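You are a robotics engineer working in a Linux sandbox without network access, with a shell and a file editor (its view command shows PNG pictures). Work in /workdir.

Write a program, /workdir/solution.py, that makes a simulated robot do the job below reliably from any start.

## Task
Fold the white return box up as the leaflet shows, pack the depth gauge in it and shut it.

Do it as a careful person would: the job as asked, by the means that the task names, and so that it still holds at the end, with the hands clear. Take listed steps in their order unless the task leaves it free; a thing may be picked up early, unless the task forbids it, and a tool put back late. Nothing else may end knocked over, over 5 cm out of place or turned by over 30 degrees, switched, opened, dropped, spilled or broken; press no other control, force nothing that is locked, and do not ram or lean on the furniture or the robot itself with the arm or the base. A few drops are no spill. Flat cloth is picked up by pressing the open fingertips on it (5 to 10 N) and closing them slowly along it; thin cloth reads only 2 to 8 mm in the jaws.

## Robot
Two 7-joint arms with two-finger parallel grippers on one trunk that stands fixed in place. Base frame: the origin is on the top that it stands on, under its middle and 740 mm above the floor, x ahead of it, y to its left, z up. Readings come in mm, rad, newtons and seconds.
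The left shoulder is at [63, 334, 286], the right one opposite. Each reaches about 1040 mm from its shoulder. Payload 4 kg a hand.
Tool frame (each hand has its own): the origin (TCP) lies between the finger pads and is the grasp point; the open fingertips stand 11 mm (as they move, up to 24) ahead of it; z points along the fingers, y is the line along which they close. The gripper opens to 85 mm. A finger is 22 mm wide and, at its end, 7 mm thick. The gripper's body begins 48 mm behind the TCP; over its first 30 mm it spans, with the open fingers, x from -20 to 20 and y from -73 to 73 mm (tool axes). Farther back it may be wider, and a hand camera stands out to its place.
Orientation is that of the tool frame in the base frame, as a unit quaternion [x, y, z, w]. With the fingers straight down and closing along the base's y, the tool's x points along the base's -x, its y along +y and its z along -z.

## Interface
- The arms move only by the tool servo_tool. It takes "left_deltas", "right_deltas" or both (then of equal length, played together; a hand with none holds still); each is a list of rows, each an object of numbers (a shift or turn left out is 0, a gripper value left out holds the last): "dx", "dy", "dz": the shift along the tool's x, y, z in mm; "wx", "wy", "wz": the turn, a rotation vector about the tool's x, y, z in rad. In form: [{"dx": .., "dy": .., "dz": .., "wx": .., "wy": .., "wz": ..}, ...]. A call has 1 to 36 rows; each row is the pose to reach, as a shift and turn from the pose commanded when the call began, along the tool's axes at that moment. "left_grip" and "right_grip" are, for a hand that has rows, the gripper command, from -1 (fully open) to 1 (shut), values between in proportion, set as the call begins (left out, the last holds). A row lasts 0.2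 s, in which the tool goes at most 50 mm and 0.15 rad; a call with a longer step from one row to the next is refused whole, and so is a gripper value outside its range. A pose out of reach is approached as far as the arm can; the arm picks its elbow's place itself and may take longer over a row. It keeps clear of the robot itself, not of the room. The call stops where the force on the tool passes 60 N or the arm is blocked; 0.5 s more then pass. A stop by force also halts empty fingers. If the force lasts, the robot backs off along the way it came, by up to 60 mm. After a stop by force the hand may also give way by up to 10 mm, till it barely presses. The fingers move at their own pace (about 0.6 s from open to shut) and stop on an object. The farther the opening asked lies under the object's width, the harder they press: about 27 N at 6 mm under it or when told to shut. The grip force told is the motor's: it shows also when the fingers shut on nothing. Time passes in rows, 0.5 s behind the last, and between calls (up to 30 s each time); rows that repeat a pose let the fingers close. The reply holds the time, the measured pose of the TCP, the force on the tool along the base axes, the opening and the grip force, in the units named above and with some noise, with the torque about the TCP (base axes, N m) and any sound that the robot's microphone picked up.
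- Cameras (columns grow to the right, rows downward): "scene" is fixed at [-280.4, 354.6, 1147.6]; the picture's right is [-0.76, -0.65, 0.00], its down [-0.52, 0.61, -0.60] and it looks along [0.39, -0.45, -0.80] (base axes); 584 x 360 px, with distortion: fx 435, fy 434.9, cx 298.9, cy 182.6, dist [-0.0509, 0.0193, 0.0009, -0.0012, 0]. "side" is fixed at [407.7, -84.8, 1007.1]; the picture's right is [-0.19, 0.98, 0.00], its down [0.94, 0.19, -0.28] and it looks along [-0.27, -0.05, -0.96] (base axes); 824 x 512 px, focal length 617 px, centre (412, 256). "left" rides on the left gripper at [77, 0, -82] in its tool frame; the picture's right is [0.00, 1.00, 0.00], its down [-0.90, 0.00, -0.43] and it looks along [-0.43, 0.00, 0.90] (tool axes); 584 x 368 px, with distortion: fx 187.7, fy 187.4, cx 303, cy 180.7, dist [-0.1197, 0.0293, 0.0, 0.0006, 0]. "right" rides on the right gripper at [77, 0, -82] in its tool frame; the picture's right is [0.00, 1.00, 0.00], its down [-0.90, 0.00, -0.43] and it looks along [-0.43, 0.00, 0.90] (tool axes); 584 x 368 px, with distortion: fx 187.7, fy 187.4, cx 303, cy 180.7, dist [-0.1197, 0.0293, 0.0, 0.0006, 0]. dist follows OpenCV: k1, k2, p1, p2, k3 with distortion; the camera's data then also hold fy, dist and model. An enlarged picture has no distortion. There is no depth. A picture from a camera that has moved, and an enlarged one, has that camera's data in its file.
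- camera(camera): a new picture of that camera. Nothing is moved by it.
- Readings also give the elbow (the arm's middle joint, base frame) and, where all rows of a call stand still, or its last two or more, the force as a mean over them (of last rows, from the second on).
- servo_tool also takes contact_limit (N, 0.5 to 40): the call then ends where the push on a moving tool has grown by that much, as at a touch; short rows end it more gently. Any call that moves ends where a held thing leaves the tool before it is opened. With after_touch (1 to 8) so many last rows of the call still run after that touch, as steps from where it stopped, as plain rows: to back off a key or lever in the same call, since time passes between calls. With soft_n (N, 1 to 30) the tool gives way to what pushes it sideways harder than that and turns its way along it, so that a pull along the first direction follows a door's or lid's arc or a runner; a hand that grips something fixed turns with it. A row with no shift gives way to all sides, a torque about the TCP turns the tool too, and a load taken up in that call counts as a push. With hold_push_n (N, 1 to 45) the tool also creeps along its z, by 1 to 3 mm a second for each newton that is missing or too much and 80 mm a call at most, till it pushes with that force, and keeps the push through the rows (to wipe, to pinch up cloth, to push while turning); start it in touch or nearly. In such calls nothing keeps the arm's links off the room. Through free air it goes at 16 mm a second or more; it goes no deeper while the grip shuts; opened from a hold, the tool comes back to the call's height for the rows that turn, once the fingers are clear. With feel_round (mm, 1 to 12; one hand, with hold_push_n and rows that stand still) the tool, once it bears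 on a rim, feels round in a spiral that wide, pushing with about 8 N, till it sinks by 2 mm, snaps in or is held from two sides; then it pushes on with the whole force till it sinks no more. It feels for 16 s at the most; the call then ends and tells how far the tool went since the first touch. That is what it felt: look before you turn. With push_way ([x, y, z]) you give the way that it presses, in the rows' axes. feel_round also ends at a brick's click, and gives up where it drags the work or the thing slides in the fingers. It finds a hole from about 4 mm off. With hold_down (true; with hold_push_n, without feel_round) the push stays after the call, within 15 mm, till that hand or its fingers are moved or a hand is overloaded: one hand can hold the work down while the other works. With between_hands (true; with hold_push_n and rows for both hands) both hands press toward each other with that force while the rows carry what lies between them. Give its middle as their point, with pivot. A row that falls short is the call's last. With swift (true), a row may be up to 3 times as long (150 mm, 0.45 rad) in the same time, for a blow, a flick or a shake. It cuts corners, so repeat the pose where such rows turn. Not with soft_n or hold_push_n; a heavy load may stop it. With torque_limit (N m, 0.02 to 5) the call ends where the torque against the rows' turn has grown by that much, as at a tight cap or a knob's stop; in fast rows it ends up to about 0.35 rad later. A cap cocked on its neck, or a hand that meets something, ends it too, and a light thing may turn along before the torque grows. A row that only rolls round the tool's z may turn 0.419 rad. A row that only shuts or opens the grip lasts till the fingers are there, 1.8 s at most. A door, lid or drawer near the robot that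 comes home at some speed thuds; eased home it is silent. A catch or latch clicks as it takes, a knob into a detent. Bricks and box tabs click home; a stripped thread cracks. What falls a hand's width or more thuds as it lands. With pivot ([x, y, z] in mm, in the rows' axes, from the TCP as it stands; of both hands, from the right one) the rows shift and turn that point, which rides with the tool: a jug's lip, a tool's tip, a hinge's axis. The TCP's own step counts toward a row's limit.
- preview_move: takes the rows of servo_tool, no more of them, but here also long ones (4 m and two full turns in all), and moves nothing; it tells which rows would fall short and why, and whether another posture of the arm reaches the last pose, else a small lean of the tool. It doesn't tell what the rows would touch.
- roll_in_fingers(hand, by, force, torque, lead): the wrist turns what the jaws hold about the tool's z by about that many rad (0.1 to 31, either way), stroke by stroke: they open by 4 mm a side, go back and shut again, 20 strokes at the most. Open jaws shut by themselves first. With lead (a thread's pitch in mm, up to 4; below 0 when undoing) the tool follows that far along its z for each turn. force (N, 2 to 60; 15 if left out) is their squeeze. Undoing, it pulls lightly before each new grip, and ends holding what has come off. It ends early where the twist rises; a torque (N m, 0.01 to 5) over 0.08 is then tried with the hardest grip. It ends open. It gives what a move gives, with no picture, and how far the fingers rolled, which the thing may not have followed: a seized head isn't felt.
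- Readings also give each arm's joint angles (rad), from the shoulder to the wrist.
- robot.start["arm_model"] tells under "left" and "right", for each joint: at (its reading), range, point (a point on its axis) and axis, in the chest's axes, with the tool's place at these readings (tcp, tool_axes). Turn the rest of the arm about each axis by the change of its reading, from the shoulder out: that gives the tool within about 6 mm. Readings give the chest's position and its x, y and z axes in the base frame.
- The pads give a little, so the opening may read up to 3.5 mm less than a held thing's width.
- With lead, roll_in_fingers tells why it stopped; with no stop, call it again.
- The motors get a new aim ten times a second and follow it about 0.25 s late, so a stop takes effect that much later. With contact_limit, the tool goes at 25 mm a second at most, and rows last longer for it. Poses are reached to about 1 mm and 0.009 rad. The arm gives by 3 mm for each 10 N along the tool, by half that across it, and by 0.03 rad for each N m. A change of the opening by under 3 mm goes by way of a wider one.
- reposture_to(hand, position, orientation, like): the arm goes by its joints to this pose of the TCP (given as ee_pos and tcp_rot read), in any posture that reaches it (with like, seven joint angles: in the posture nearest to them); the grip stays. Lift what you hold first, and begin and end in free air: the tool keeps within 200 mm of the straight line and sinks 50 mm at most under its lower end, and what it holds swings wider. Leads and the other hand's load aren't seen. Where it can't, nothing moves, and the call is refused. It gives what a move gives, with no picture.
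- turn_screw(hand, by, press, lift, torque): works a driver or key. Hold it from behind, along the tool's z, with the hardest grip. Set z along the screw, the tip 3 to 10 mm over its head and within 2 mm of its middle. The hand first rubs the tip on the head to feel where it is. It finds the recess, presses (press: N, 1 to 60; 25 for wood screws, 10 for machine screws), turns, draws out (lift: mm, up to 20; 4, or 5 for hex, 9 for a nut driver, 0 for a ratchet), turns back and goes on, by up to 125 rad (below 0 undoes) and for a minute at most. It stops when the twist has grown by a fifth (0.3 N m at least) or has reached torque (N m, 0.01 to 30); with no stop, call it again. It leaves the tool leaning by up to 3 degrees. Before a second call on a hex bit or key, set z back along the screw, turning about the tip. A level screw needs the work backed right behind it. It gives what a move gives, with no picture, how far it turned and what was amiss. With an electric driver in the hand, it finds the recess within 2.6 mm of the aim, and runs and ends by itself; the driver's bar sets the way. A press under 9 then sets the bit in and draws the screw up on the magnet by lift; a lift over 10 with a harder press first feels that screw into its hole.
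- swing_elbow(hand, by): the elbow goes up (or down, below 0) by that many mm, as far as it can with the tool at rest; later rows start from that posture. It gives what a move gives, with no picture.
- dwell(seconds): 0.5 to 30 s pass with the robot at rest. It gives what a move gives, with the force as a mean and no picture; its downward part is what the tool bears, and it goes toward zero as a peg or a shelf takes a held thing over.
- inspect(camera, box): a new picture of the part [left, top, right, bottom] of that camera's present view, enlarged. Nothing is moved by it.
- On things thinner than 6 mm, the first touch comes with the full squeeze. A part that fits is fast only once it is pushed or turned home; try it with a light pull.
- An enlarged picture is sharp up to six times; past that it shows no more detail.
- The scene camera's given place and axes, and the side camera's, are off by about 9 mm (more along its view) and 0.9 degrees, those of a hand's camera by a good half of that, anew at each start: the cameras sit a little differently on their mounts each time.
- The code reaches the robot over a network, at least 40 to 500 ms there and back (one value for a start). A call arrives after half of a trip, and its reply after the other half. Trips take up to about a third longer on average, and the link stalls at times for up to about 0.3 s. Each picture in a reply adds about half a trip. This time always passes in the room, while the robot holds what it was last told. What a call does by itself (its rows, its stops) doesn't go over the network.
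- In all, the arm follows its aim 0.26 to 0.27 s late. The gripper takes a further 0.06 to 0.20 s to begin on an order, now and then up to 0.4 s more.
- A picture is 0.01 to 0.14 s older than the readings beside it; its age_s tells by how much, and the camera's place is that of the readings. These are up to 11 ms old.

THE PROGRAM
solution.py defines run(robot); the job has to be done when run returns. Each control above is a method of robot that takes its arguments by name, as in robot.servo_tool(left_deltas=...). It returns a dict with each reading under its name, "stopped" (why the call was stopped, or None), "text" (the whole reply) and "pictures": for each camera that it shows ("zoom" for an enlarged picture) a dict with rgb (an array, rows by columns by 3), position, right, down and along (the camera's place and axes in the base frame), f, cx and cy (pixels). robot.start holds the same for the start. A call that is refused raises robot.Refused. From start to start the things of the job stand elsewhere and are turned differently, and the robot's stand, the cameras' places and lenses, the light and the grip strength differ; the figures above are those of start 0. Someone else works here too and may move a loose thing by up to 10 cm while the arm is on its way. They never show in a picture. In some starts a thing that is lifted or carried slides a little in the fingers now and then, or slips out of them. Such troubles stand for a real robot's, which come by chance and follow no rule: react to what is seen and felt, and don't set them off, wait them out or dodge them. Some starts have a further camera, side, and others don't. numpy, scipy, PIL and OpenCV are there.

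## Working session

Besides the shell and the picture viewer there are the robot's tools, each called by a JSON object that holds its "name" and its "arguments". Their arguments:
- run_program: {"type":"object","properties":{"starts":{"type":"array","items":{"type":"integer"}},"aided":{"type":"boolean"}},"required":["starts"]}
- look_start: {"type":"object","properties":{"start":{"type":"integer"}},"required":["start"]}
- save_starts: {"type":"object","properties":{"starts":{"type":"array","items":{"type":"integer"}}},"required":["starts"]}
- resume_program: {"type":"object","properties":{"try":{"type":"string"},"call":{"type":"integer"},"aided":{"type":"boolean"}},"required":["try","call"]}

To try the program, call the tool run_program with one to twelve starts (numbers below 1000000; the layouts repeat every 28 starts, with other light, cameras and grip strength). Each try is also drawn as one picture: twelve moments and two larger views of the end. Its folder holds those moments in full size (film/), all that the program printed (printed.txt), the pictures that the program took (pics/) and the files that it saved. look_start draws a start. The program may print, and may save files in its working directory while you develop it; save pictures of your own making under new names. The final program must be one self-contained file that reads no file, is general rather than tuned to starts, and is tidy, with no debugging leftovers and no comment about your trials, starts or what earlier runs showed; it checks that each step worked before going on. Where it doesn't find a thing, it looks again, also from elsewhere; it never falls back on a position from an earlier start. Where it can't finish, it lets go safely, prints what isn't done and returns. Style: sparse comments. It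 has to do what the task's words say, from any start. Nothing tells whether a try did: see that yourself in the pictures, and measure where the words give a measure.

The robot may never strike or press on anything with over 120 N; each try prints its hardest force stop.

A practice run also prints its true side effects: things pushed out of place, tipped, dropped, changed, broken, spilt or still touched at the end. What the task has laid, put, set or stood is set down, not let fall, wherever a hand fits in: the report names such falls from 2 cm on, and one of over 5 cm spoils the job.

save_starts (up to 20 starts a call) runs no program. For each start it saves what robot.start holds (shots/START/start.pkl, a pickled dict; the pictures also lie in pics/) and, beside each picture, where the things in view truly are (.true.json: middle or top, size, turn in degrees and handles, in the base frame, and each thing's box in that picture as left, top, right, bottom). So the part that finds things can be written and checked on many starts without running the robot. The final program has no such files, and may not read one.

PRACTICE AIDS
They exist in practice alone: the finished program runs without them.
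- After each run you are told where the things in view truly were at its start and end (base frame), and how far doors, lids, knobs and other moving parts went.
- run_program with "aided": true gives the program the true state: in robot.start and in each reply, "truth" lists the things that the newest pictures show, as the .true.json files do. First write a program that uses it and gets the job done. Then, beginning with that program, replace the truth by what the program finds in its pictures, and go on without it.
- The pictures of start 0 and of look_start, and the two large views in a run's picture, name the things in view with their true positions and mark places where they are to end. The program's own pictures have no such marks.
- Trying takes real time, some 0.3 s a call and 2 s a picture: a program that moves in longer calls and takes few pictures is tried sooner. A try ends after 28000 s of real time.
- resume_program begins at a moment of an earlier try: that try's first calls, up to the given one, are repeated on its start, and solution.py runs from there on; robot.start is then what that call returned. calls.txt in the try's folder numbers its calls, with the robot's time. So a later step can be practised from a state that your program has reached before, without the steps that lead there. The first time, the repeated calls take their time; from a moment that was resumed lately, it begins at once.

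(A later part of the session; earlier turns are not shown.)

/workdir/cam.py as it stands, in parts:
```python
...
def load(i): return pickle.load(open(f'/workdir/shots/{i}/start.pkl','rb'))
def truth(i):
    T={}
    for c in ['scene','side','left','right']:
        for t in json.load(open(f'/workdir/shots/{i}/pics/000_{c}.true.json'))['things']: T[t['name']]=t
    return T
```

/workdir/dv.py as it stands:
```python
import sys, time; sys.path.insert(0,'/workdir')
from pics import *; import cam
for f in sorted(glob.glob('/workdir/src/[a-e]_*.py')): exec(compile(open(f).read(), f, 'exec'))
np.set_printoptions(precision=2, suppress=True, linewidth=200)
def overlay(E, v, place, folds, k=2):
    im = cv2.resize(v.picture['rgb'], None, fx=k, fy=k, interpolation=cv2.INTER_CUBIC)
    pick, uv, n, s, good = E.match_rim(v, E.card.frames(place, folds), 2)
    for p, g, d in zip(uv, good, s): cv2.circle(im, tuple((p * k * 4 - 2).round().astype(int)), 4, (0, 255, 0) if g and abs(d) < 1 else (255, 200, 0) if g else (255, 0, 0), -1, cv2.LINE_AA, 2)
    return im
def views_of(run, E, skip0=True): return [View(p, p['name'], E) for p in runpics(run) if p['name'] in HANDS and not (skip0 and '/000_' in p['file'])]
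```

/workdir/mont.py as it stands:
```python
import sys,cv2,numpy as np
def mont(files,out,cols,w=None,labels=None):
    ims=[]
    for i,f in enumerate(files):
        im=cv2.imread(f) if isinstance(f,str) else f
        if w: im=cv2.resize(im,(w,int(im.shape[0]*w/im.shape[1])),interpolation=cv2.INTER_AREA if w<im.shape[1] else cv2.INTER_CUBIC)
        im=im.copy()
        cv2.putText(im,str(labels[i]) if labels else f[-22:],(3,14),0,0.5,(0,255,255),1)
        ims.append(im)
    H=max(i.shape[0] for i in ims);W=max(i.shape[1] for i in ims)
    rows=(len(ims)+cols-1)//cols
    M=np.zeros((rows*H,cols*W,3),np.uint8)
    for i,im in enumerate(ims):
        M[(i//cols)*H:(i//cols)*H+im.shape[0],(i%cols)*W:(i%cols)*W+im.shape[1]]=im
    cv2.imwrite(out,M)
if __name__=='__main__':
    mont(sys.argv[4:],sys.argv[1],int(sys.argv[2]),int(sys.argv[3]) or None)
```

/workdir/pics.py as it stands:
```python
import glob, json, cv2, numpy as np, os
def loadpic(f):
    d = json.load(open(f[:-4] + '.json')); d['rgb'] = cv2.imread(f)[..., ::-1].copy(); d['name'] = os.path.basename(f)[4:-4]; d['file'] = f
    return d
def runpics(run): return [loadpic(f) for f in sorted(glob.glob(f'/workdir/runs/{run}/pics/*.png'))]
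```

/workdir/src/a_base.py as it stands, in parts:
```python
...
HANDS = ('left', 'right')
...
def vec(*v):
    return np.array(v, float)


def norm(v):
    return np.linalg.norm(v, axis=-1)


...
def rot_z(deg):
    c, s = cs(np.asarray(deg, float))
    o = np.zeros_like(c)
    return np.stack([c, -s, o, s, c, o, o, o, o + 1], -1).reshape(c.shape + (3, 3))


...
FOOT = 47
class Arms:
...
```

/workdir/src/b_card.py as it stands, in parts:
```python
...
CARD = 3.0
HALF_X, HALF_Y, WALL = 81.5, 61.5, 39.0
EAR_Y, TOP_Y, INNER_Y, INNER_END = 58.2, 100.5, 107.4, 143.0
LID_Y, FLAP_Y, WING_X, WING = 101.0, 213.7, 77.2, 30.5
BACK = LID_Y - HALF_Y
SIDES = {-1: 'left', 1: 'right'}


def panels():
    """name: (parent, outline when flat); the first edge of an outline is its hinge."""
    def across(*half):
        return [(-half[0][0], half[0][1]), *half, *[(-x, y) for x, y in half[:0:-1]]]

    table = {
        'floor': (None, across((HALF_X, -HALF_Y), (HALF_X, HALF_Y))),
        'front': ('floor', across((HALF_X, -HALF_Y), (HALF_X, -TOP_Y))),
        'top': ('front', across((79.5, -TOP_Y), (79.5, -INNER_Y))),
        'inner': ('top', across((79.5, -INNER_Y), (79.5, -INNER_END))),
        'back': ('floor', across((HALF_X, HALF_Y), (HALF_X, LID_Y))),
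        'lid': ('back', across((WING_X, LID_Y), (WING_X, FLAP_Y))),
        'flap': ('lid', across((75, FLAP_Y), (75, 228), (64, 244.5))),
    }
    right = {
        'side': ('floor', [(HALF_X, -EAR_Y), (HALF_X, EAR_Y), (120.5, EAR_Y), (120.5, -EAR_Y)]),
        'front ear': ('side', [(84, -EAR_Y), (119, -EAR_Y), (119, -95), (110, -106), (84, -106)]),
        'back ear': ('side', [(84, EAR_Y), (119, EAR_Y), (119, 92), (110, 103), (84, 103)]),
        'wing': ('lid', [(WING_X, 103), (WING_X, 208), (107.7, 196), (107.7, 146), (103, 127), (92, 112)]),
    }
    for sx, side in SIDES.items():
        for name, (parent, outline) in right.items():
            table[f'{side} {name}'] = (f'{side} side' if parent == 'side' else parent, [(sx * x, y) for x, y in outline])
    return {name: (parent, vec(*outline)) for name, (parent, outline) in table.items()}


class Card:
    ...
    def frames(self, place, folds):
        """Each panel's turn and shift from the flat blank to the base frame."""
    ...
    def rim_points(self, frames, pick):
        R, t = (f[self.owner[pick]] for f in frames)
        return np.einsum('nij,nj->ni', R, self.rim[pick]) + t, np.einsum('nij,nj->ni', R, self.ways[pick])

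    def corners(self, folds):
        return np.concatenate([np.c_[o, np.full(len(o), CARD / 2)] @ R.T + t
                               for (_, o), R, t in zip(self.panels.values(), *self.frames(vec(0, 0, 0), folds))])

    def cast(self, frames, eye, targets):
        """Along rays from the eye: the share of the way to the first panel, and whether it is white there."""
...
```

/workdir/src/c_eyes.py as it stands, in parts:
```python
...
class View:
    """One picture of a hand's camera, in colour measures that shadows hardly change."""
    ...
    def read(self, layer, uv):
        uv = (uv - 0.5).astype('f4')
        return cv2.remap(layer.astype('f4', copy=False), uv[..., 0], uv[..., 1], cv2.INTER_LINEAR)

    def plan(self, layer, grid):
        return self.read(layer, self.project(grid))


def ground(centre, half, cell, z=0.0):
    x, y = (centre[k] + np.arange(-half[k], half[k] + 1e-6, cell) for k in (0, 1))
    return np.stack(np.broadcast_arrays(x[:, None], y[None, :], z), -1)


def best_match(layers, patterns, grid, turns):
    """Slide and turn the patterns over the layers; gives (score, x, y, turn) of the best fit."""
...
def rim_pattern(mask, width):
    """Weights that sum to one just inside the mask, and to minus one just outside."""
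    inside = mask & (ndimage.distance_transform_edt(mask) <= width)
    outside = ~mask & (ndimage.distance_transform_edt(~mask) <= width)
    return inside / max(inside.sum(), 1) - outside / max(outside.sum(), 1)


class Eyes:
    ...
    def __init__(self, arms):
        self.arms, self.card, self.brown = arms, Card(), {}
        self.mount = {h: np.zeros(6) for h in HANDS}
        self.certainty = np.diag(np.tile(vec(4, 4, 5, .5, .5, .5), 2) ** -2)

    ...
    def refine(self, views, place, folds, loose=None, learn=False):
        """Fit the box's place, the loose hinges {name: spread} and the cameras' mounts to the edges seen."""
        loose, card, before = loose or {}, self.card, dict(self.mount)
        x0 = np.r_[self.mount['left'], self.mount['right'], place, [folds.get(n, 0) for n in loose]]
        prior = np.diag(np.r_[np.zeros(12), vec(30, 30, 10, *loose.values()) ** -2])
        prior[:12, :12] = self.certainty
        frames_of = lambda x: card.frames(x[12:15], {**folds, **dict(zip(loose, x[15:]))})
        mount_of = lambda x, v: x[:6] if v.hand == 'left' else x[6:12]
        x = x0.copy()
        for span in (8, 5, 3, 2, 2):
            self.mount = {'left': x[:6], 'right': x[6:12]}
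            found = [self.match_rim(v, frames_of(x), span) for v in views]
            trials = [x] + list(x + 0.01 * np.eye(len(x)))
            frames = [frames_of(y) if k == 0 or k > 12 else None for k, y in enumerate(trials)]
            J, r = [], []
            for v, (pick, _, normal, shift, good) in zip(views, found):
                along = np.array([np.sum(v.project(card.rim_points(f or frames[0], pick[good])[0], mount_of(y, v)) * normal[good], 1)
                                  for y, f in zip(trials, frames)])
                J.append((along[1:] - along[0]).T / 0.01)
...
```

```bash
cd /workdir; python3 - <<'EOF'
import re
s=open('src/b_card.py').read()
s=s.replace("EAR_Y, TOP_Y, INNER_Y, INNER_END = 58.2, 100.5, 107.4, 143.0","EAR_Y, TOP_Y, INNER_Y, INNER_END = 58.2, 100.5, 107.4, 145.5")
s=s.replace("across((79.5, -INNER_Y), (79.5, -INNER_END))","across((79.5, -INNER_Y), (76, -INNER_END))")
s=s.replace("across((75, FLAP_Y), (75, 228), (64, 244.5))","across((73, FLAP_Y), (61.5, 244.5))")
s=s.replace("(119, -95), (110, -106), (84, -106)","(119, -97), (109, -109), (84, -109)").replace("(119, 92), (110, 103), (84, 103)","(119, 93), (109, 105), (84, 105)")
s=s.replace("[(WING_X, 103), (WING_X, 208)","[(WING_X, 106), (WING_X, 208)")
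open('src/b_card.py','w').write(s)
EOF
cat > t2.py <<'EOF'
exec(open('/workdir/dv.py').read())
E=Eyes(None); P=runpics('049_start27'); print([(p['name'],p['rgb'].shape,round(p['f'])) for p in P][-14:])
V=[View(p,'left',E) for p in P if p['name'] in('left','zoom') and '/000_' not in p['file']]
V=V[-12:]
N=[v for v in V if v.picture['name']=='left']; Z=[v for v in V if v.picture['name']=='zoom']
f=E.refine(N,vec(296,-17,89),{},learn=True); print(f.place,f.share,E.mount['left'])
f=E.refine(Z,f.place,{},learn=True); print(f.place,f.share,E.mount['left'])
G=ground((0,48),(128,203),1/4,2); G=G@rot_z(f.place[2]).T+vec(*f.place[:2],0)
S=0;W=0
for v in Z:
    w=v.plan(np.ones(v.hue.shape),G)[...,None]>.99
    S=S+w*np.dstack([v.plan(v.picture['rgb'][...,c],G) for c in range(3)]); W=W+w
im=(S/np.maximum(W,1)).astype('u1').copy()
cv2.imwrite('v/b.png',im[...,::-1])
for n,(pa,o) in E.card.panels.items(): cv2.polylines(im,[((o+vec(128,155))[:,::-1]*4).round().astype('i4')],True,(255,0,0),1)
cv2.imwrite('v/a.png',im[...,::-1])
EOF
python3 t2.py
```

```text
[('scene', (360, 584, 3), 464), ('left', (368, 584, 3), 188), ('zoom', (372, 584, 3), 346), ('left', (368, 584, 3), 188), ('zoom', (372, 584, 3), 346), ('left', (368, 584, 3), 188), ('zoom', (372, 584, 3), 346), ('left', (368, 584, 3), 188), ('zoom', (372, 584, 3), 346), ('left', (368, 584, 3), 188), ('zoom', (372, 584, 3), 346), ('left', (368, 584, 3), 188), ('zoom', (372, 584, 3), 346)]
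[296.44 -16.85  88.96] 0.41135135135135137 [-4.78  1.97 -2.88 -0.32 -0.04  0.12]
[296.32 -17.02  89.01] 0.43087248322147653 [-5.29  1.81 -2.78 -0.34  0.01  0.15]
```

View /workdir/v/a.png

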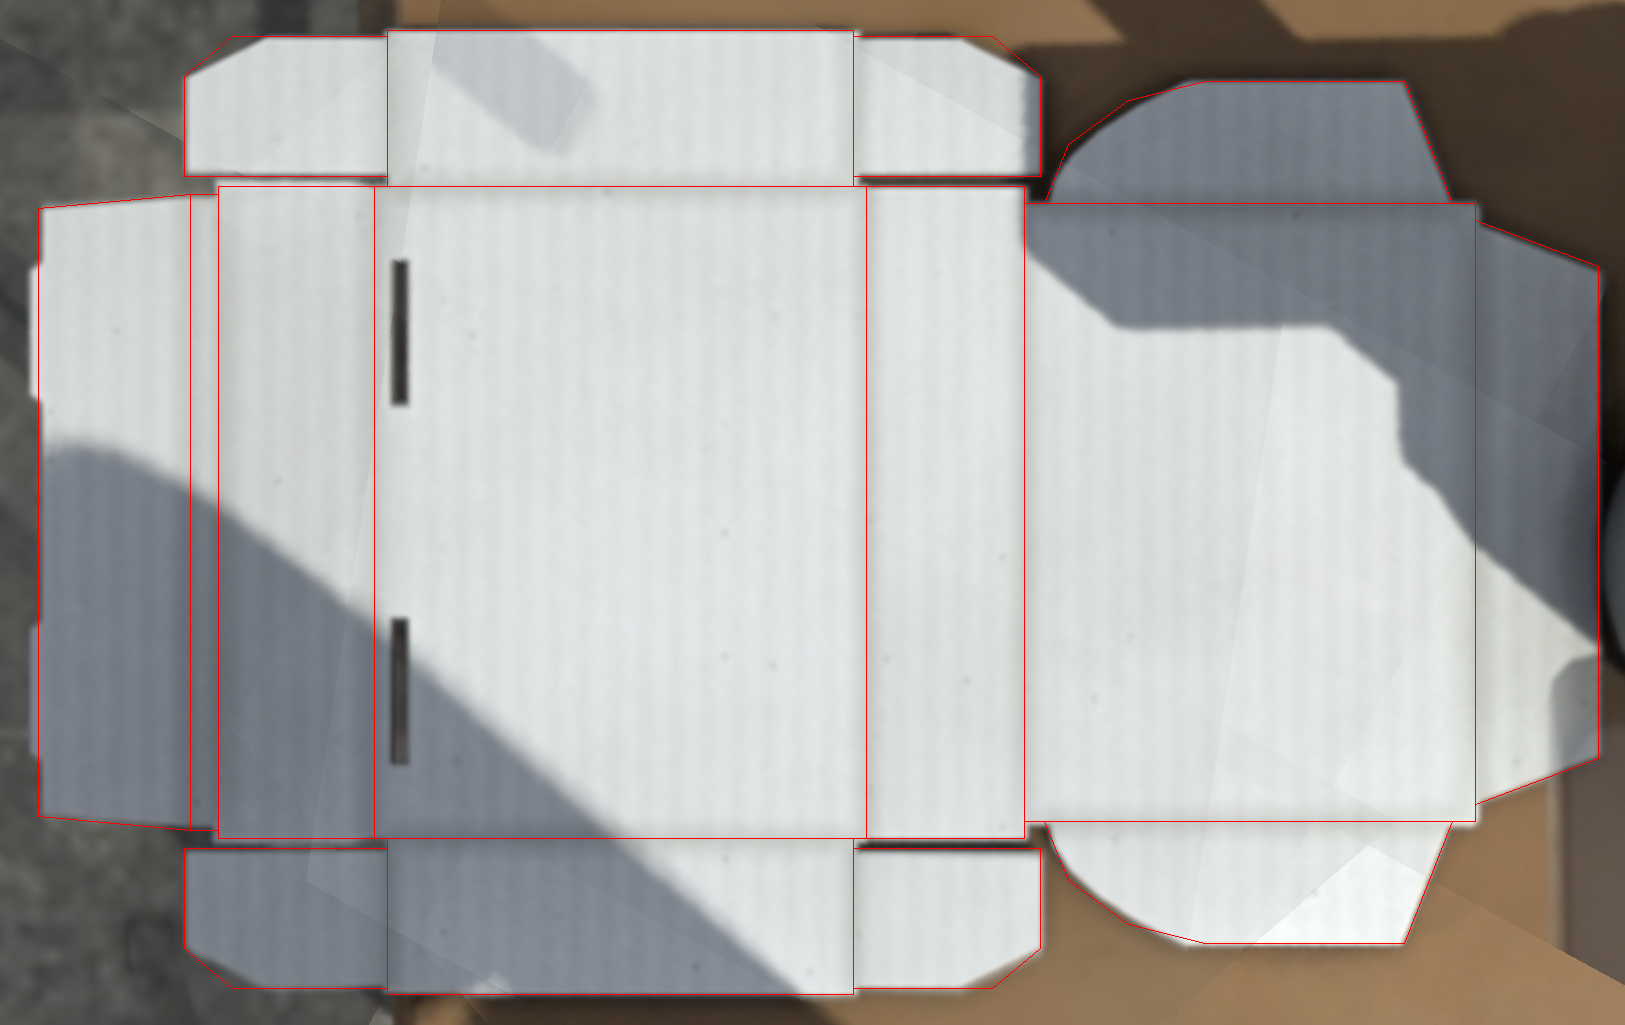

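```bash
cd /workdir; python3 - <<'EOF'
s=open('src/b_card.py').read()
s=s.replace("across((73, FLAP_Y), (61.5, 244.5))","across((72.5, FLAP_Y), (61, 244.7))")
s=s.replace("(119, -97), (109, -109), (84, -109)","(119, -89), (108.7, -108.8), (84, -108.8)").replace("(119, 93), (109, 105), (84, 105)","(119, 85), (108.7, 105.3), (84, 105.3)")
s=s.replace("[(WING_X, 106), (WING_X, 208), (107.7, 196), (107.7, 146), (103, 127), (92, 112)]","[(WING_X, 107), (WING_X, 208), (107.7, 196.3), (107.7, 142.5), (100.5, 125), (88, 112)]")
open('src/b_card.py','w').write(s)
EOF
cat > t3.py <<'EOF'
exec(open('/workdir/dv.py').read())
ims=[]
for s in [0,2,6,7,8,14,15,16,19,20,22,24]:
    E=Eyes(None); P=runpics(f'048_start{s}'); V=views_of(f'048_start{s}',E)[:4]
    E.mount['scene']=np.zeros(6)
    S=[View(p,'scene',E) for p in P if p['name']=='scene'][:1]
    G=ground((100,0),(800,900),5)
    w=np.max([v.plan(v.wood,G) for v in V],0); w2=S[0].plan(S[0].wood,G)
    im=np.dstack([w2*200,w*200,w*200]).astype('u1')[::-1,::-1].copy()
    ims.append(im)
from mont import mont
mont(ims,'v/a.png',4,360,labels=[0,2,6,7,8,14,15,16,19,20,22,24])
EOF
python3 t3.py
```

```text
(no output)
```

View /workdir/v/a.png

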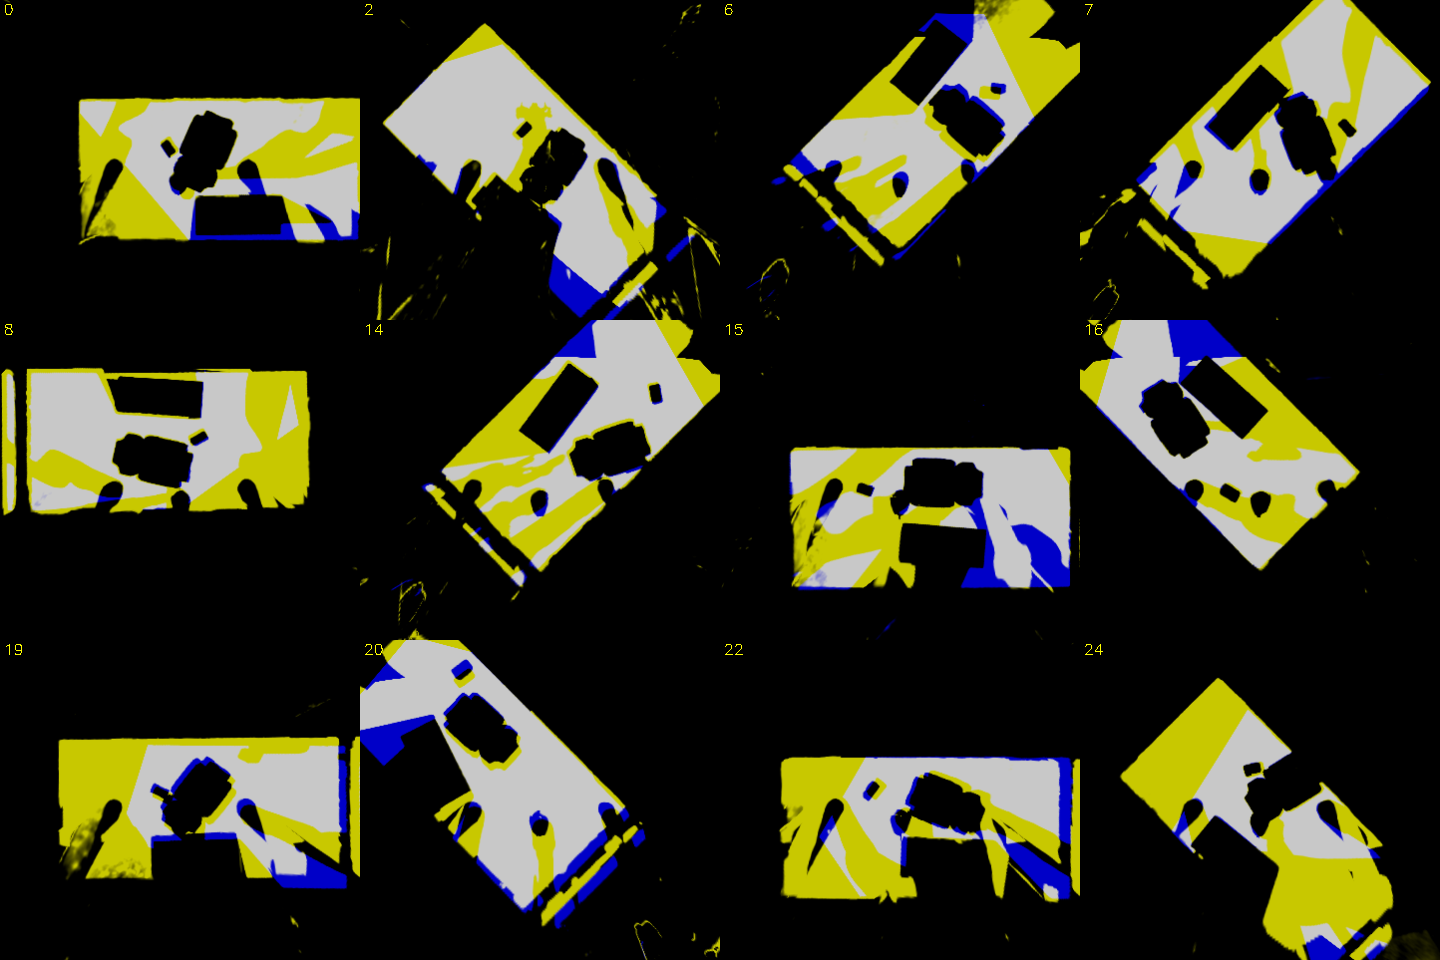

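```bash
cd /workdir; cat > t4.py <<'EOF'
exec(open('/workdir/dv.py').read())
ims=[]
for s in [0,2,6,7,8,14,15,16,19,20,22,24]:
    E=Eyes(None); V=views_of(f'048_start{s}',E)[:4]
    T=cam.truth(s)['depth gauge']; c=vec(*T['centre'][:2],19)
    v=min(V[:2],key=lambda v:norm(v.eye()-c)); G=ground((0,0),(80,60),1,19)@rot_z(T['yaw']).T+vec(*c[:2],0)
    rgb=np.dstack([v.plan(v.picture['rgb'][...,k],G) for k in (2,1,0)])
    L=np.dstack([v.plan(v.white,G)*255,np.clip(v.plan(v.green,G)*400,0,255),v.plan(v.wood,G)*255])
    ims.append(np.hstack([rgb,L]).astype('u1'))
    print(s,T['centre'],T['yaw'],'green max %.2f'%v.plan(v.green,G).max(),'light rim %.0f wood %.0f'%(v.plan(v.light,G)[40:120,37].mean(),v.plan(v.light,G)[40:120,10].mean()),'hue rim %.2f'%v.plan(v.hue,G)[40:120,38].mean())
from mont import mont
mont(ims,'v/a.png',6,260,labels=[0,2,6,7,8,14,15,16,19,20,22,24])
EOF
python3 t4.py
```

```text
0 [163.0, 56.0, 10.0] -146.0 green max 0.41 light rim 83 wood 105 hue rim -0.47
2 [252.0, 84.0, 10.0] -45.0 green max 0.45 light rim 130 wood 139 hue rim -0.03
6 [458.0, -470.0, 10.0] -96.0 green max 0.53 light rim 33 wood 85 hue rim -0.65
7 [268.0, -431.0, 10.0] -139.0 green max 0.47 light rim 66 wood 146 hue rim -0.51
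8 [314.0, -98.0, 10.0] -61.0 green max 0.48 light rim 83 wood 101 hue rim -0.61
14 [533.0, -582.0, 10.0] 10.0 green max 0.54 light rim 93 wood 102 hue rim 0.01
15 [59.0, 173.0, 10.0] 70.0 green max 0.34 light rim 73 wood 33 hue rim -0.60
16 [50.0, 154.0, 10.0] 60.0 green max 0.47 light rim 67 wood 90 hue rim -0.64
19 [152.0, 104.0, 10.0] -115.0 green max 0.33 light rim 93 wood 109 hue rim -0.48
20 [735.0, 380.0, 10.0] 127.0 green max 0.05 light rim 0 wood 0 hue rim 0.00
22 [150.0, 147.0, 10.0] -38.0 green max 0.38 light rim 83 wood 107 hue rim -0.31
24 [259.0, 37.0, 10.0] -77.0 green max 0.48 light rim 36 wood 137 hue rim -0.57
```

View /workdir/v/a.png

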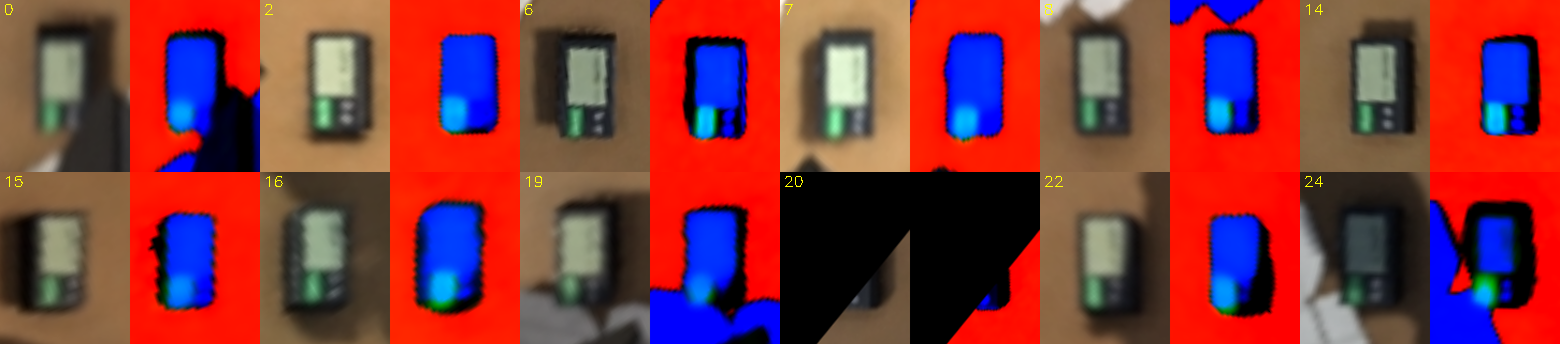

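```bash
cd /workdir; cat dev/e2.py; echo; cut -c1-200 runs/005_start27/printed.txt | head -20; echo; cut -c1-200 runs/006_start27/printed.txt | head; diff <(tail -25 runs/006_start27/solution.py) dev/e2.py | head -40; echo ---; cut -c1-170 runs/021_start27/printed.txt | head -40; cut -c1-170 runs/022_start27/printed.txt | head -24
```

```text
def run(robot):
    b = Bot(robot)
    W, B = b.box()
    R = frame(A(0, 0, -1), B @ A(-1, 0, 0))
    b.go(left=[(A(330, 150, 200), R), (W(0, 0, 60), R), (W(0, 0, 25), R)], right=(A(400, -350, 250), b.cmd['right'][1]), grip={'left': 70, 'right': 0}, tag='over')
    b.go(left=(W(0, 0, 10), R), contact_limit=5, step=3, tag='touch')
    b.go(left=b.cmd['left'], hold=5, hold_push_n=15, tag='press')
    z = b.cmd['left'][0][2]
    R2 = frame(A(0, 0, -1), rz(90) @ A(-1, 0, 0))
    b.go(left=(A(300, 0, z), R2), step=6, hold=1, hold_push_n=15, tag='drag')
    b.go(left=(A(300, 0, 60), R2), tag='up')
    b.look()
    W, B = b.box()
    RL = frame(B @ A(-0.42, 0, -1), B @ A(1, 0, 0))
    RL0 = frame(B @ A(0, 0, -1), B @ A(0, 1, 0))
    b.go(left=[(W(50, 0, 100), RL0), tip(W(55, 0, 20), RL)], grip={'left': 0}, tag='L over')
    b.go(left=tip(W(55, 0, -5), RL), contact_limit=5, step=3, tag='touch')
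    b.go(left=b.cmd['left'], hold=5, hold_push_n=25, hold_down=True, tag='press')
    RR = frame(A(0, 0, -1), B @ A(-1, 0, 0))
    b.go(right=[tip(W(-138, 0, 150), RR), tip(W(-138, 0, 12), RR)], tag='R over')
    b.go(right=tip(W(-138, 0, -5), RR), contact_limit=3, step=2, tag='R touch'); print(b.pose('right')[0])
    z = b.pose('right')[0][2] - 24 + 0.6
    b.go(right=tip(W(-138, 0, z), RR), hold=1, tag='R z'); print(b.pose('right')[0])
    b.go(right=tip(W(-125, 0, z), RR), contact_limit=5, step=1, tag='R edge'); print(b.pose('right')[0])
    p0 = b.cmd['right'][0]
    for dz, dx in ((0, 1), (3, 1.2), (6, 1.6), (10, 2.5), (15, 4.5)):
        b.go(right=(p0 + B @ A(dx, 0, dz), RR), step=2, hold=2, tag='lift'); print(b.last['right_mean force'])
    b.zoom('scene', W(-110, 0, 20), 250, 'b')
    b.angles()

over       t=4.8 | l err[-1.6 -0.4 -0.3] 0.2d F[-0.7 -0.2  0.3] o70.3 | r err[-0.2  1.1  0.2] 0.2d F[-0.9  0.  -0.4] o0.0  
touch      t=6.2 | l err[ 0.2 -0.6  9.1] 0.0d F[0.5 0.2 1.3] o70.3 stopped in row 4 (left hand): the force on the tool changed by as much as was asked; the commanded pose now lies on the row's line, a
[ 241.2 -110.6   19.1]
press      t=7.6 | l err[-0.2  0.  -0.5] 0.2d F[0.6 2.7 8. ] o71.4  
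[ 241.  -110.6   18.6]
drag       t=11.0 | l err[-1.2 -2.1  0.2] 0.4d F[-0.4 -2.   6. ] o71.4  
up         t=11.9 | l err[ 0.   2.2 -3. ] 0.6d F[0.5 0.4 0.3] o70.8  
    {} [283.0, -19.0, 2.0] 86.0 0
L over     t=17.4 | l err[ 0.3  2.8 -2.8] 0.4d F[ 0.2 -0.3  0.7] o0.2  
time: 17.4
left_ee_pos: [300.3, 67.1, 39.3]
left_tcp_rot: [0.692, 0.695, -0.137, 0.138]
left_contact_force: [0.2, -0.3, 0.7]
left_moment: [0.01, 0.0, -0.03]
left_opening: 0.2
left_finger_force: 19.8
left_joint angles: [-0.171, 0.93, -1.061, 2.381, 1.735, 0.452, 2.459]
left_elbow: [388.6, 396.5, 542.6]
right_ee_pos: [399.9, -348.7, 250.3]
right_tcp_rot: [-0.001, 1.0, -0.001, 0.0]

over       t=5.5 | l err[0.3 0.2 0.6] 0.3d F[-0.7 -0.2  0.3] o70.3 | r err[-0.5  1.1  0.1] 0.1d F[-0.9  0.  -0.4] o0.0  
touch      t=7.0 | l err[ 0.9 -0.5  9.1] 0.3d F[ 0.4 -0.1  1. ] o70.3 stopped in row 5 (left hand): the force on the tool changed by as much as was asked; the commanded pose now lies on the row's line
press      t=8.8 | l err[ 0.4  0.  -1.4] 0.2d F[-1.1  4.9 15. ] o72.8  
drag       t=13.8 | l err[ -1.4  -3.4 -14.7] 0.5d F[-0.4 -4.1  9.9] o77.6  
up         t=14.8 | l err[ -1.1   1.7 -41.5] 0.3d F[1.2 1.1 1.1] o72.1 stopped in row 2 (left hand): the held thing left the tool; the commanded pose is now the measured one 
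    {'right front ear': 0.6, 'right side': 0.7, 'right back ear': 0.9} [295.0, -17.0, 2.0] 89.0 0
L over     t=20.2 | l err[-1.2  1.  -0.1] 0.2d F[-0.2 -0.5  0.5] o0.1  
touch      t=22.1 | l err[-1.2  0.7 12. ] 0.1d F[-0.2  0.7  1.6] o0.1 stopped in row 7 (left hand): the force on the tool changed by as much as was asked; the commanded pose now lies on the row's line
press      t=23.9 | l err[ 0.1 -0.9 -0.4] 0.3d F[-1.1  8.1 23.3] o0.1  
R over     t=27.9 | r err[ 0.2  1.5 -0.3] 0.3d F[ 0.4  0.3 -0.5] o0.0  
0a1,4
> def run(robot):
>     b = Bot(robot)
>     W, B = b.box()
>     R = frame(A(0, 0, -1), B @ A(-1, 0, 0))
---
[ -0.5 -52.3   5. ] ["left joints allow a turn about the tool's z of", 'chest position', 'chest axes', 'truth', 'pictures', 'arm_model']
dz2     t=205.8 | l err[0.3 0.  2. ] 0.2d F[-5.3 -0.7  5.6] o20.9  
20.9 21.8 []    fw=88 iw=77 lbe=82 lfe=89 ls=90 rbe=82 rfe=89 rs=90 wt=86 [295.0, -14.0, 1.0] 89.0 0
dz4     t=208.0 | l err[1.7 0.1 4.4] 0.4d F[-4.2  1.1  9.4] o17.8  
17.8 22.6 []    fw=88 iw=90 lbe=82 lfe=89 ls=88 rbe=82 rfe=89 rs=90 wt=78 [295.0, -14.0, 1.0] 89.0 0
dz7     t=209.5 | l err[2.2 0.2 7.4] 0.7d F[-3.9  1.4 15. ] o16.6  
16.6 20.2 []    fw=89 iw=94 lbe=82 lfe=89 ls=88 rbe=82 rfe=90 rs=90 wt=76 [295.0, -14.0, 1.0] 89.0 0
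dz10    t=211.0 | l err[ 2.6  0.1 10.2] 0.8d F[-3.8  3.1 21.2] o15.8  
15.8 19.4 []    fw=89 iw=95 lbe=82 lfe=89 ls=88 rbe=82 rfe=90 rs=90 wt=75 [295.0, -14.0, 1.0] 89.0 0
open    t=212.4 | l err[3.5 0.6 0.3] 1.3d F[-0.1  0.4 -0. ] o30.0  
30.0 0.1 []    fw=88 iw=95 lbe=82 lfe=89 ls=88 rbe=82 rfe=89 rs=90 wt=75 [295.0, -14.0, 1.0] 89.0 0
open    t=214.1 | l err[ 2.1 -1.3 -0.3] 1.3d F[-0.2  0.2  0.8] o70.0  
70.0 0.0 []    fw=88 iw=95 lbe=82 lfe=89 ls=88 rbe=82 rfe=89 rs=90 wt=75 [295.0, -14.0, 1.0] 89.0 0
198.6 35.9
sq26    t=200.0 | l err[-1.6 -0.6 -1.9] 0.4d F[-1.3 -3.5  0. ] o28.5  
5.4 {"left joints allow a turn about the tool's z of": [6.283, -0.873]}    fw=88 iw=52 lbe=82 lfe=89 ls=91 rbe=82 rfe=89 rs=91 wt=98 [294.0, -15.0, 1.0] 89.0 0
sq18    t=201.6 | l err[-2.4  0.7 -2.2] 0.8d F[-3.4 -1.9  0.8] o23.8  
14.4 {"left joints allow a turn about the tool's z of": [6.283, -0.873]}    fw=88 iw=61 lbe=82 lfe=89 ls=90 rbe=82 rfe=89 rs=90 wt=96 [294.0, -15.0, 1.0] 89.0 0
sq10    t=203.6 | l err[-4.2  0.9 -1.8] 1.4d F[-5.4 -0.6  2. ] o20.7  
23.2 {"left joints allow a turn about the tool's z of": [6.283, -0.873]}    fw=88 iw=78 lbe=82 lfe=89 ls=90 rbe=82 rfe=89 rs=90 wt=85 [294.0, -15.0, 1.0] 89.0 0
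open    t=205.1 | l err[-0.2  1.6 -3.3] 0.4d F[-1.7  0.3 -0.6] o36.8  
0.9 {"left joints allow a turn about the tool's z of": [6.283, -0.873]}    fw=86 iw=48 lbe=82 lfe=89 ls=90 rbe=82 rfe=89 rs=90 wt=87 [294.0, -15.0, 1.0] 89.0 0
shut    t=207.5 | l err[ 1.9  1.9 -2.4] 0.5d F[ 1.9 -0.2  1.2] o9.4  
26.9 {"left joints allow a turn about the tool's z of": [6.283, -0.873]}    fw=90 iw=107 lbe=82 lfe=90 ls=88 rbe=82 rfe=90 rs=90 wt=73 [296.0, -14.0, 1.0] 89.0 0
: [247.6, -13.8, 28.1]
right_tcp_rot: [0.006, 0.991, 0.003, 0.136]
right_contact_force: [-0.2, -0.8, 30.0]
right_mean force: [-0.13, -0.73, 29.28]
right_moment: [-0.01, 0.14, 0.0]
right_opening: 0.0
right_finger_force: 16.8
right_joint angles: [0.738, 0.77, -0.721, 2.22, -1.777, -0.756, -2.546]
right_elbow: [278.2, -141.0, 591.3]
left joints allow a turn about the tool's z of: [6.283, -0.873]
chest position: [0.0, 0.1, 285.7]
chest axes: [[1.0, 0.0, 0.0002], [0.0, 1.0, 0.0], [-0.0002, 0.0, 1.0]]
down    t=209.0 | l err[0.  0.9 4.4] 0.3d F[-1.5  1.4 13.9] o9.4  
```

```bash
cd /workdir; cat >> src/c_eyes.py <<'EOF'


def find_gauge(views, centre, half, cell, turns):
    """Match the gauge's top (dark frame, pale display, green button); gives its place and a score."""
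    x, y, _ = np.moveaxis(ground((0, 0), (66, 66), cell), -1, 0)
    mean = lambda mask: mask / mask.sum()
    body, button = (abs(x) < 46) & (abs(y) < 26), (abs(x - 31) < 11) & (abs(y + 10) < 7)
    display = (abs(x + 10) < 26) & (abs(y) < 17)
    frame = body & ~display & (x < 18)
    patterns = [(mean(display) - mean(frame)) / 3, 2 * (mean(button) - mean(frame)), -rim_pattern(body, 10 / cell) / 3]
    grid = ground(centre, (half, half), cell, GAUGE[2])
    found = []
    for v in views:
        layers = np.log(np.clip(v.light, 25, None)), np.clip(v.green, 0.1, 0.4), v.wood
        seen = v.plan(np.ones_like(v.wood), grid) > 0.99
        found.append(best_match([np.where(seen, v.plan(a, grid), a.mean()) for a in layers], patterns, grid, turns))
    score, *place = max(found)
    return vec(*place), score


class Table:
    """The table's top as a rectangle, with the things on it that are not part of the job."""
    CELL, HALF, TALL = 10, 1100, 280

    def __init__(self, views, covered, feet):
        grid = ground((0, 0), (self.HALF, self.HALF), self.CELL)
        xy = grid[..., :2]
        free = np.max([v.plan(v.wood, grid) for v in views], 0) > 0.5
        known = norm(xy[..., None, :] - feet).min(-1) < FOOT + 15
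        known[self.cells(covered)] = True
        free |= ndimage.binary_dilation(known, iterations=2)
        parts, _ = ndimage.label(ndimage.binary_opening(free, iterations=3))
        top = xy[parts == np.bincount(parts[parts > 0]).argmax()]
        extent = lambda turn: np.percentile(top @ rot_z(turn)[:2, :2], (0.7, 99.3), axis=0)
        turn = min(np.arange(0, 90, 0.5), key=lambda t: np.prod(np.diff(extent(t), axis=0)))
        axes, (low, high) = rot_z(turn)[:2, :2].T, extent(turn)
        self.normals, self.limits = np.r_[-axes, axes], np.r_[-low, high]
        inside = self.limits - xy @ self.normals.T
        things = ndimage.binary_opening((inside.min(-1) > 0) & ~free, np.ones((5, 5)))
        self.distance = ndimage.distance_transform_edt(~things) * self.CELL - self.CELL / 2
        # A wall may stand close behind the side that the things are on.
        long_sides = np.tile(high - low == min(high - low), 2)
        crowd = np.sum(inside[things & (norm(xy - vec(200, 0)) < 700)] < 250, 0)
        self.overhang = np.where(long_sides, 600, 100)
        self.overhang[np.argmax(crowd * long_sides)] = 50

    def cells(self, points):
        index = np.round((points[..., :2] + self.HALF) / self.CELL).astype(int).clip(0, 2 * self.HALF // self.CELL)
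        return index[..., 0], index[..., 1]

    def inside(self, points):
        return (self.limits - points[..., :2] @ self.normals.T).min(-1)

    def clearance(self, points):
        beside = np.maximum(self.distance[self.cells(points)], points[..., 2] - self.TALL)
        return np.minimum(beside, (self.limits + self.overhang - points[..., :2] @ self.normals.T).min(-1))
EOF
python3 - <<'EOF'
s=open('/workdir/src/b_card.py').read()
s=s.replace("SIDES = {-1: 'left', 1: 'right'}\n","SIDES = {-1: 'left', 1: 'right'}\nGAUGE = vec(92, 52, 19)\n")
s=s.replace('''    def corners(self, folds):
        return np.concatenate([np.c_[o, np.full(len(o), CARD / 2)] @ R.T + t
                               for (_, o), R, t in zip(self.panels.values(), *self.frames(vec(0, 0, 0), folds))])
''','''    def outline(self, place, folds):
        return self.rim_points(self.frames(place, folds), slice(None, None, 10))[0]

    def shadow(self, place, folds):
        """Points on the table under the card."""
        patch = ground(place, (280, 280), 8)
        return patch[np.isfinite(self.cast(self.frames(place, folds), vec(*place[:2], 5000), patch)[0])]
''')
open('/workdir/src/b_card.py','w').write(s)
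s=open('/workdir/src/c_eyes.py').read()
s=s.replace("self.mount = {h: np.zeros(6) for h in HANDS}\n","self.mount = {h: np.zeros(6) for h in (*HANDS, 'scene')}\n")
s=s.replace("self.mount = {'left': x[:6], 'right': x[6:12]}","self.mount = dict(before, left=x[:6], right=x[6:12])")
open('/workdir/src/c_eyes.py','w').write(s)
EOF
cat > t3.py <<'EOF'
exec(open('/workdir/dv.py').read())
ims=[]; S=[0,2,6,7,8,14,15,16,19,20,22,24]; TB={}
for s in S:
    E=Eyes(None); P=runpics(f'048_start{s}'); V=views_of(f'048_start{s}',E)[:4]
    Sc=[View(p,'scene',E) for p in P if p['name']=='scene'][:1]
    T=cam.truth(s); b=T['white return box']; pl=vec(*b['centre'][:2],b['yaw']); g=T['depth gauge']
    t=time.time(); gp,sc=find_gauge(V+Sc,(300,0),760,4,range(0,360,12)); t1=time.time()
    each=[find_gauge([v],(300,0),760,4,range(0,360,12)) for v in V+Sc]
    print(s,(gp-vec(*g['centre'][:2],g['yaw']%360)).round(),'%.2f %.1fs'%(sc,t1-t),[('ok' if norm(p[:2]-g['centre'][:2])<25 else 'X')+'%.2f'%q for p,q in each])
    A_=Arms(type('R',(),dict(start=cam.load(s))))
    t=time.time(); tb=Table(V+Sc,np.r_[E.card.shadow(pl,{}),ground(gp,(40,40),8).reshape(-1,3)],A_.feet); TB[s]=tb.__dict__
    G=ground((100,0),(800,900),5)
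    w=np.max([v.plan(v.wood,G) for v in V+Sc],0)
    im=np.dstack([(tb.inside(G)>0)*120,w*150,(tb.clearance(G)<3)*200]).astype('u1')[::-1,::-1].copy()
    ims.append(im)
import pickle; pickle.dump(TB,open('v/tables.pkl','wb'))
from mont import mont
mont(ims,'v/a.png',4,360,labels=S)
EOF
python3 t3.py
```

```text
0 [-591.  688. -214.] 1.34 1.5s ['X1.02', 'X1.14', 'X1.34', 'X1.26', 'X1.10']
2 [-680. -832. -315.] 1.30 1.7s ['X1.12', 'X1.20', 'X1.14', 'X1.30', 'X1.27']
6 [-886. -278. -264.] 1.29 1.8s ['X1.09', 'X1.10', 'X1.22', 'X1.29', 'X1.25']
7 [-696. -317. -221.] 1.29 2.2s ['X1.19', 'X1.17', 'X1.29', 'X1.29', 'X1.19']
8 [-742.  842. -299.] 1.32 1.6s ['X1.12', 'X1.10', 'X1.32', 'X1.15', 'X1.14']
14 [-961. 1326.  -10.] 1.31 1.6s ['X1.16', 'X1.10', 'X1.31', 'X1.19', 'X1.21']
15 [-487. -921.  -70.] 1.30 1.9s ['X1.08', 'X1.05', 'X1.27', 'X1.30', 'X1.10']
16 [978. 594. 120.] 1.31 1.4s ['X1.09', 'X1.10', 'X1.31', 'X1.12', 'X1.14']
19 [-580.  640. -245.] 1.28 1.5s ['X1.08', 'X1.06', 'X1.28', 'X1.25', 'X1.11']
20 [-1179. -1000.   -43.] 1.33 1.5s ['X1.08', 'X1.33', 'X1.19', 'X1.25', 'X1.13']
22 [-578. -895. -322.] 1.27 1.6s ['X1.05', 'X1.20', 'X1.26', 'X1.27', 'X1.12']
24 [-687. -785. -283.] 1.21 1.4s ['X1.04', 'X1.10', 'X1.13', 'X1.20', 'X1.21']
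```

View /workdir/v/a.png

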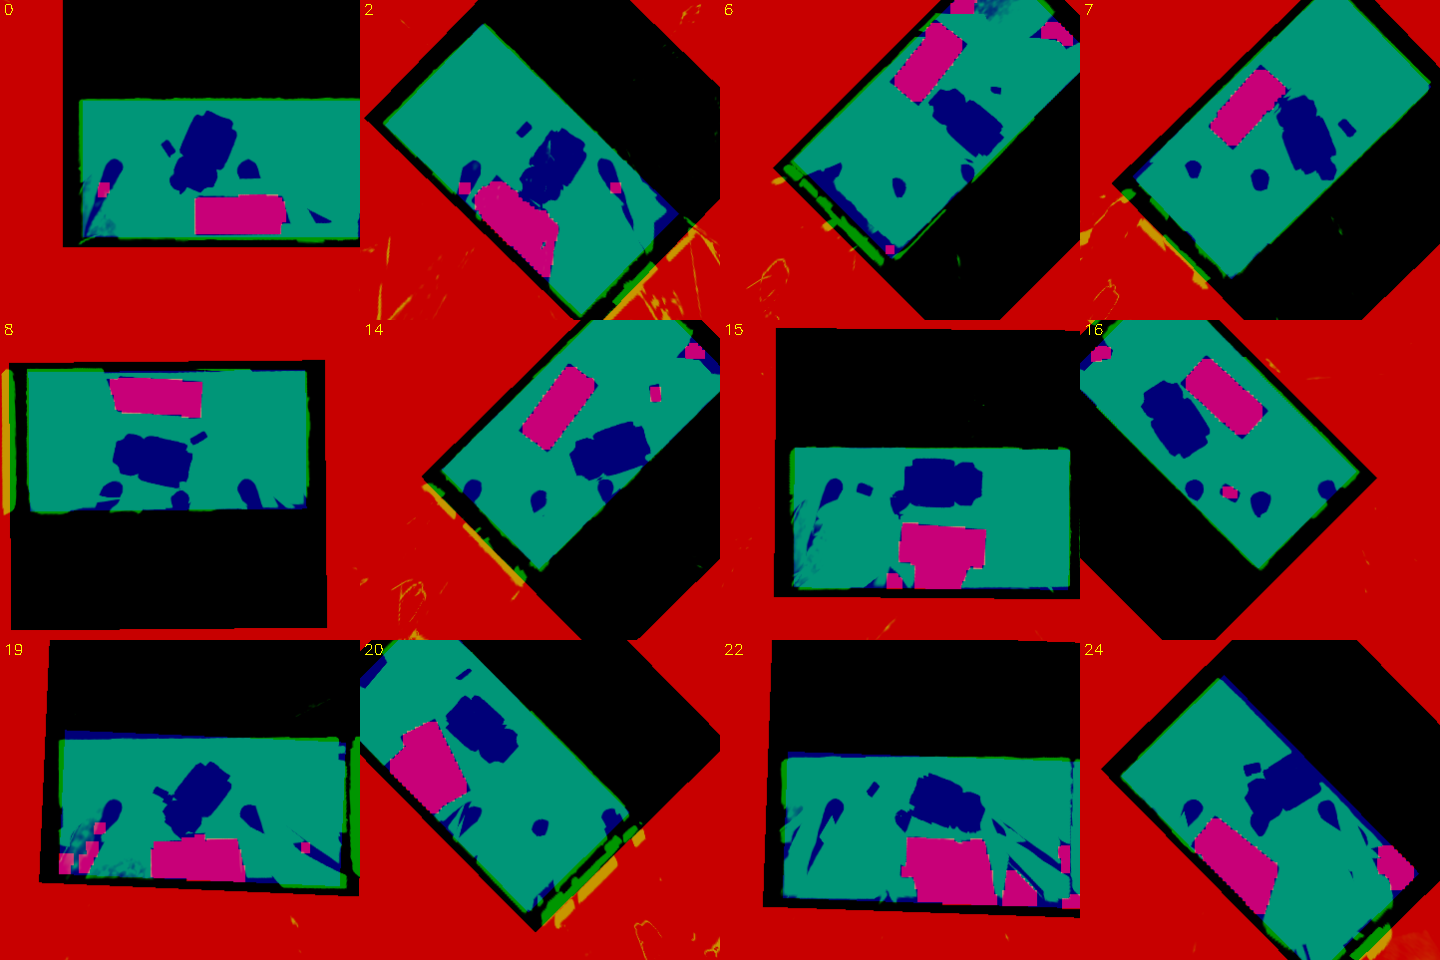

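```bash
cd /workdir; python3 - <<'EOF'
s=open('/workdir/src/c_eyes.py').read()
s=s.replace("[np.where(seen, v.plan(a, grid), a.mean()) for a in layers]","[seen * v.plan(a - a.mean(), grid) for a in layers]")
old=s[s.index("        extent = lambda turn"):s.index("        self.normals, self.limits")]
new='''        top = top + np.random.default_rng(0).uniform(-.5, .5, top.shape) * self.CELL
        bins = np.arange(-1.5 * self.HALF, 1.5 * self.HALF, self.CELL)
        counts = lambda turn: np.array([np.histogram(a, bins)[0] for a in (top @ rot_z(turn)[:2, :2]).T])
        turn = max(np.arange(0, 90, 0.5), key=lambda t: np.sum((counts(t)[:, 2:] - counts(t)[:, :-2]) ** 2.0))
        low, high = np.array([bins[np.flatnonzero(c > 0.2 * c.max())[[0, -1]] + (0, 1)] for c in counts(turn)]).T
        axes = rot_z(turn)[:2, :2].T
'''
s=s.replace(old,new)
open('/workdir/src/c_eyes.py','w').write(s)
EOF
python3 t3.py; python3 -c "
import pickle,numpy as np
np.set_printoptions(precision=2,suppress=True)
for s,t in pickle.load(open('v/tables.pkl','rb')).items(): print(s,t['normals'][2],t['limits'],t['limits'][:2]+t['limits'][2:],t['overhang'])"
```

```text
0 [5. 8. 2.] 1.07 1.5s ['ok0.92', 'ok0.34', 'ok1.07', 'X0.35', 'ok1.00']
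2 [ 4. -4. -3.] 1.05 1.3s ['ok0.96', 'ok0.80', 'ok1.05', 'X0.32', 'X0.32']
6 [-2.  2.  0.] 1.07 1.2s ['ok0.35', 'ok1.07', 'X0.30', 'ok0.92', 'ok0.97']
7 [0. 7. 7.] 0.99 1.3s ['ok0.94', 'ok0.97', 'X0.28', 'ok0.99', 'X0.29']
8 [-10.  -2.   1.] 1.13 1.2s ['ok0.92', 'ok1.03', 'X0.27', 'ok1.13', 'ok1.02']
14 [-5. 10.  2.] 1.07 1.3s ['X0.30', 'ok1.07', 'X0.30', 'X0.30', 'ok0.99']
15 [ 5. -1.  2.] 0.95 1.3s ['ok0.82', 'X0.42', 'ok0.95', 'X0.33', 'ok0.35']
16 [-6. -6.  0.] 0.97 1.3s ['ok0.88', 'ok0.80', 'ok0.97', 'X0.30', 'ok0.61']
19 [-24.  -4.  -5.] 1.03 1.4s ['ok0.71', 'ok0.46', 'ok0.98', 'X0.33', 'ok1.03']
20 [-11.  -8.   5.] 1.01 1.3s ['X0.27', 'X0.75', 'ok0.85', 'X0.31', 'ok1.01']
22 [  6. -23.   2.] 1.04 1.4s ['ok0.86', 'X0.40', 'ok1.02', 'X0.37', 'ok1.04']
24 [-7. -1.  5.] 0.93 1.4s ['ok0.86', 'ok0.68', 'ok0.93', 'ok0.68', 'ok0.92']
0 [1. 0.] [300. 920. 410. 510.] [ 710. 1430.] [ 50 100 600 100]
2 [0.7  0.71] [630. 370. 760. 350.] [1390.  720.] [100 600 100  50]
6 [0.7  0.71] [ 270. 1150.  460.  270.] [ 730. 1420.] [600 100  50 100]
7 [0.72 0.69] [270. 960. 470. 470.] [ 740. 1430.] [600 100  50 100]
8 [1. 0.] [ 60. 650. 650. 770.] [ 710. 1420.] [600 100  50 100]
14 [0.71 0.7 ] [ 250. 1130.  460.  260.] [ 710. 1390.] [600 100  50 100]
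15 [1. 0.] [440. 860. 270. 540.] [ 710. 1400.] [ 50 100 600 100]
16 [0.71 0.7 ] [ 260.  460. 1140.  260.] [1400.  720.] [100  50 100 600]
19 [1.   0.01] [340. 840. 410. 600.] [ 750. 1440.] [ 50 100 600 100]
20 [0.7  0.71] [ 310.  360. 1150.  380.] [1460.  740.] [100 600 100  50]
22 [1. 0.] [390. 990. 320. 590.] [ 710. 1580.] [ 50 100 600 100]
24 [0.72 0.69] [770. 360. 660. 360.] [1430.  720.] [100 600 100  50]
```

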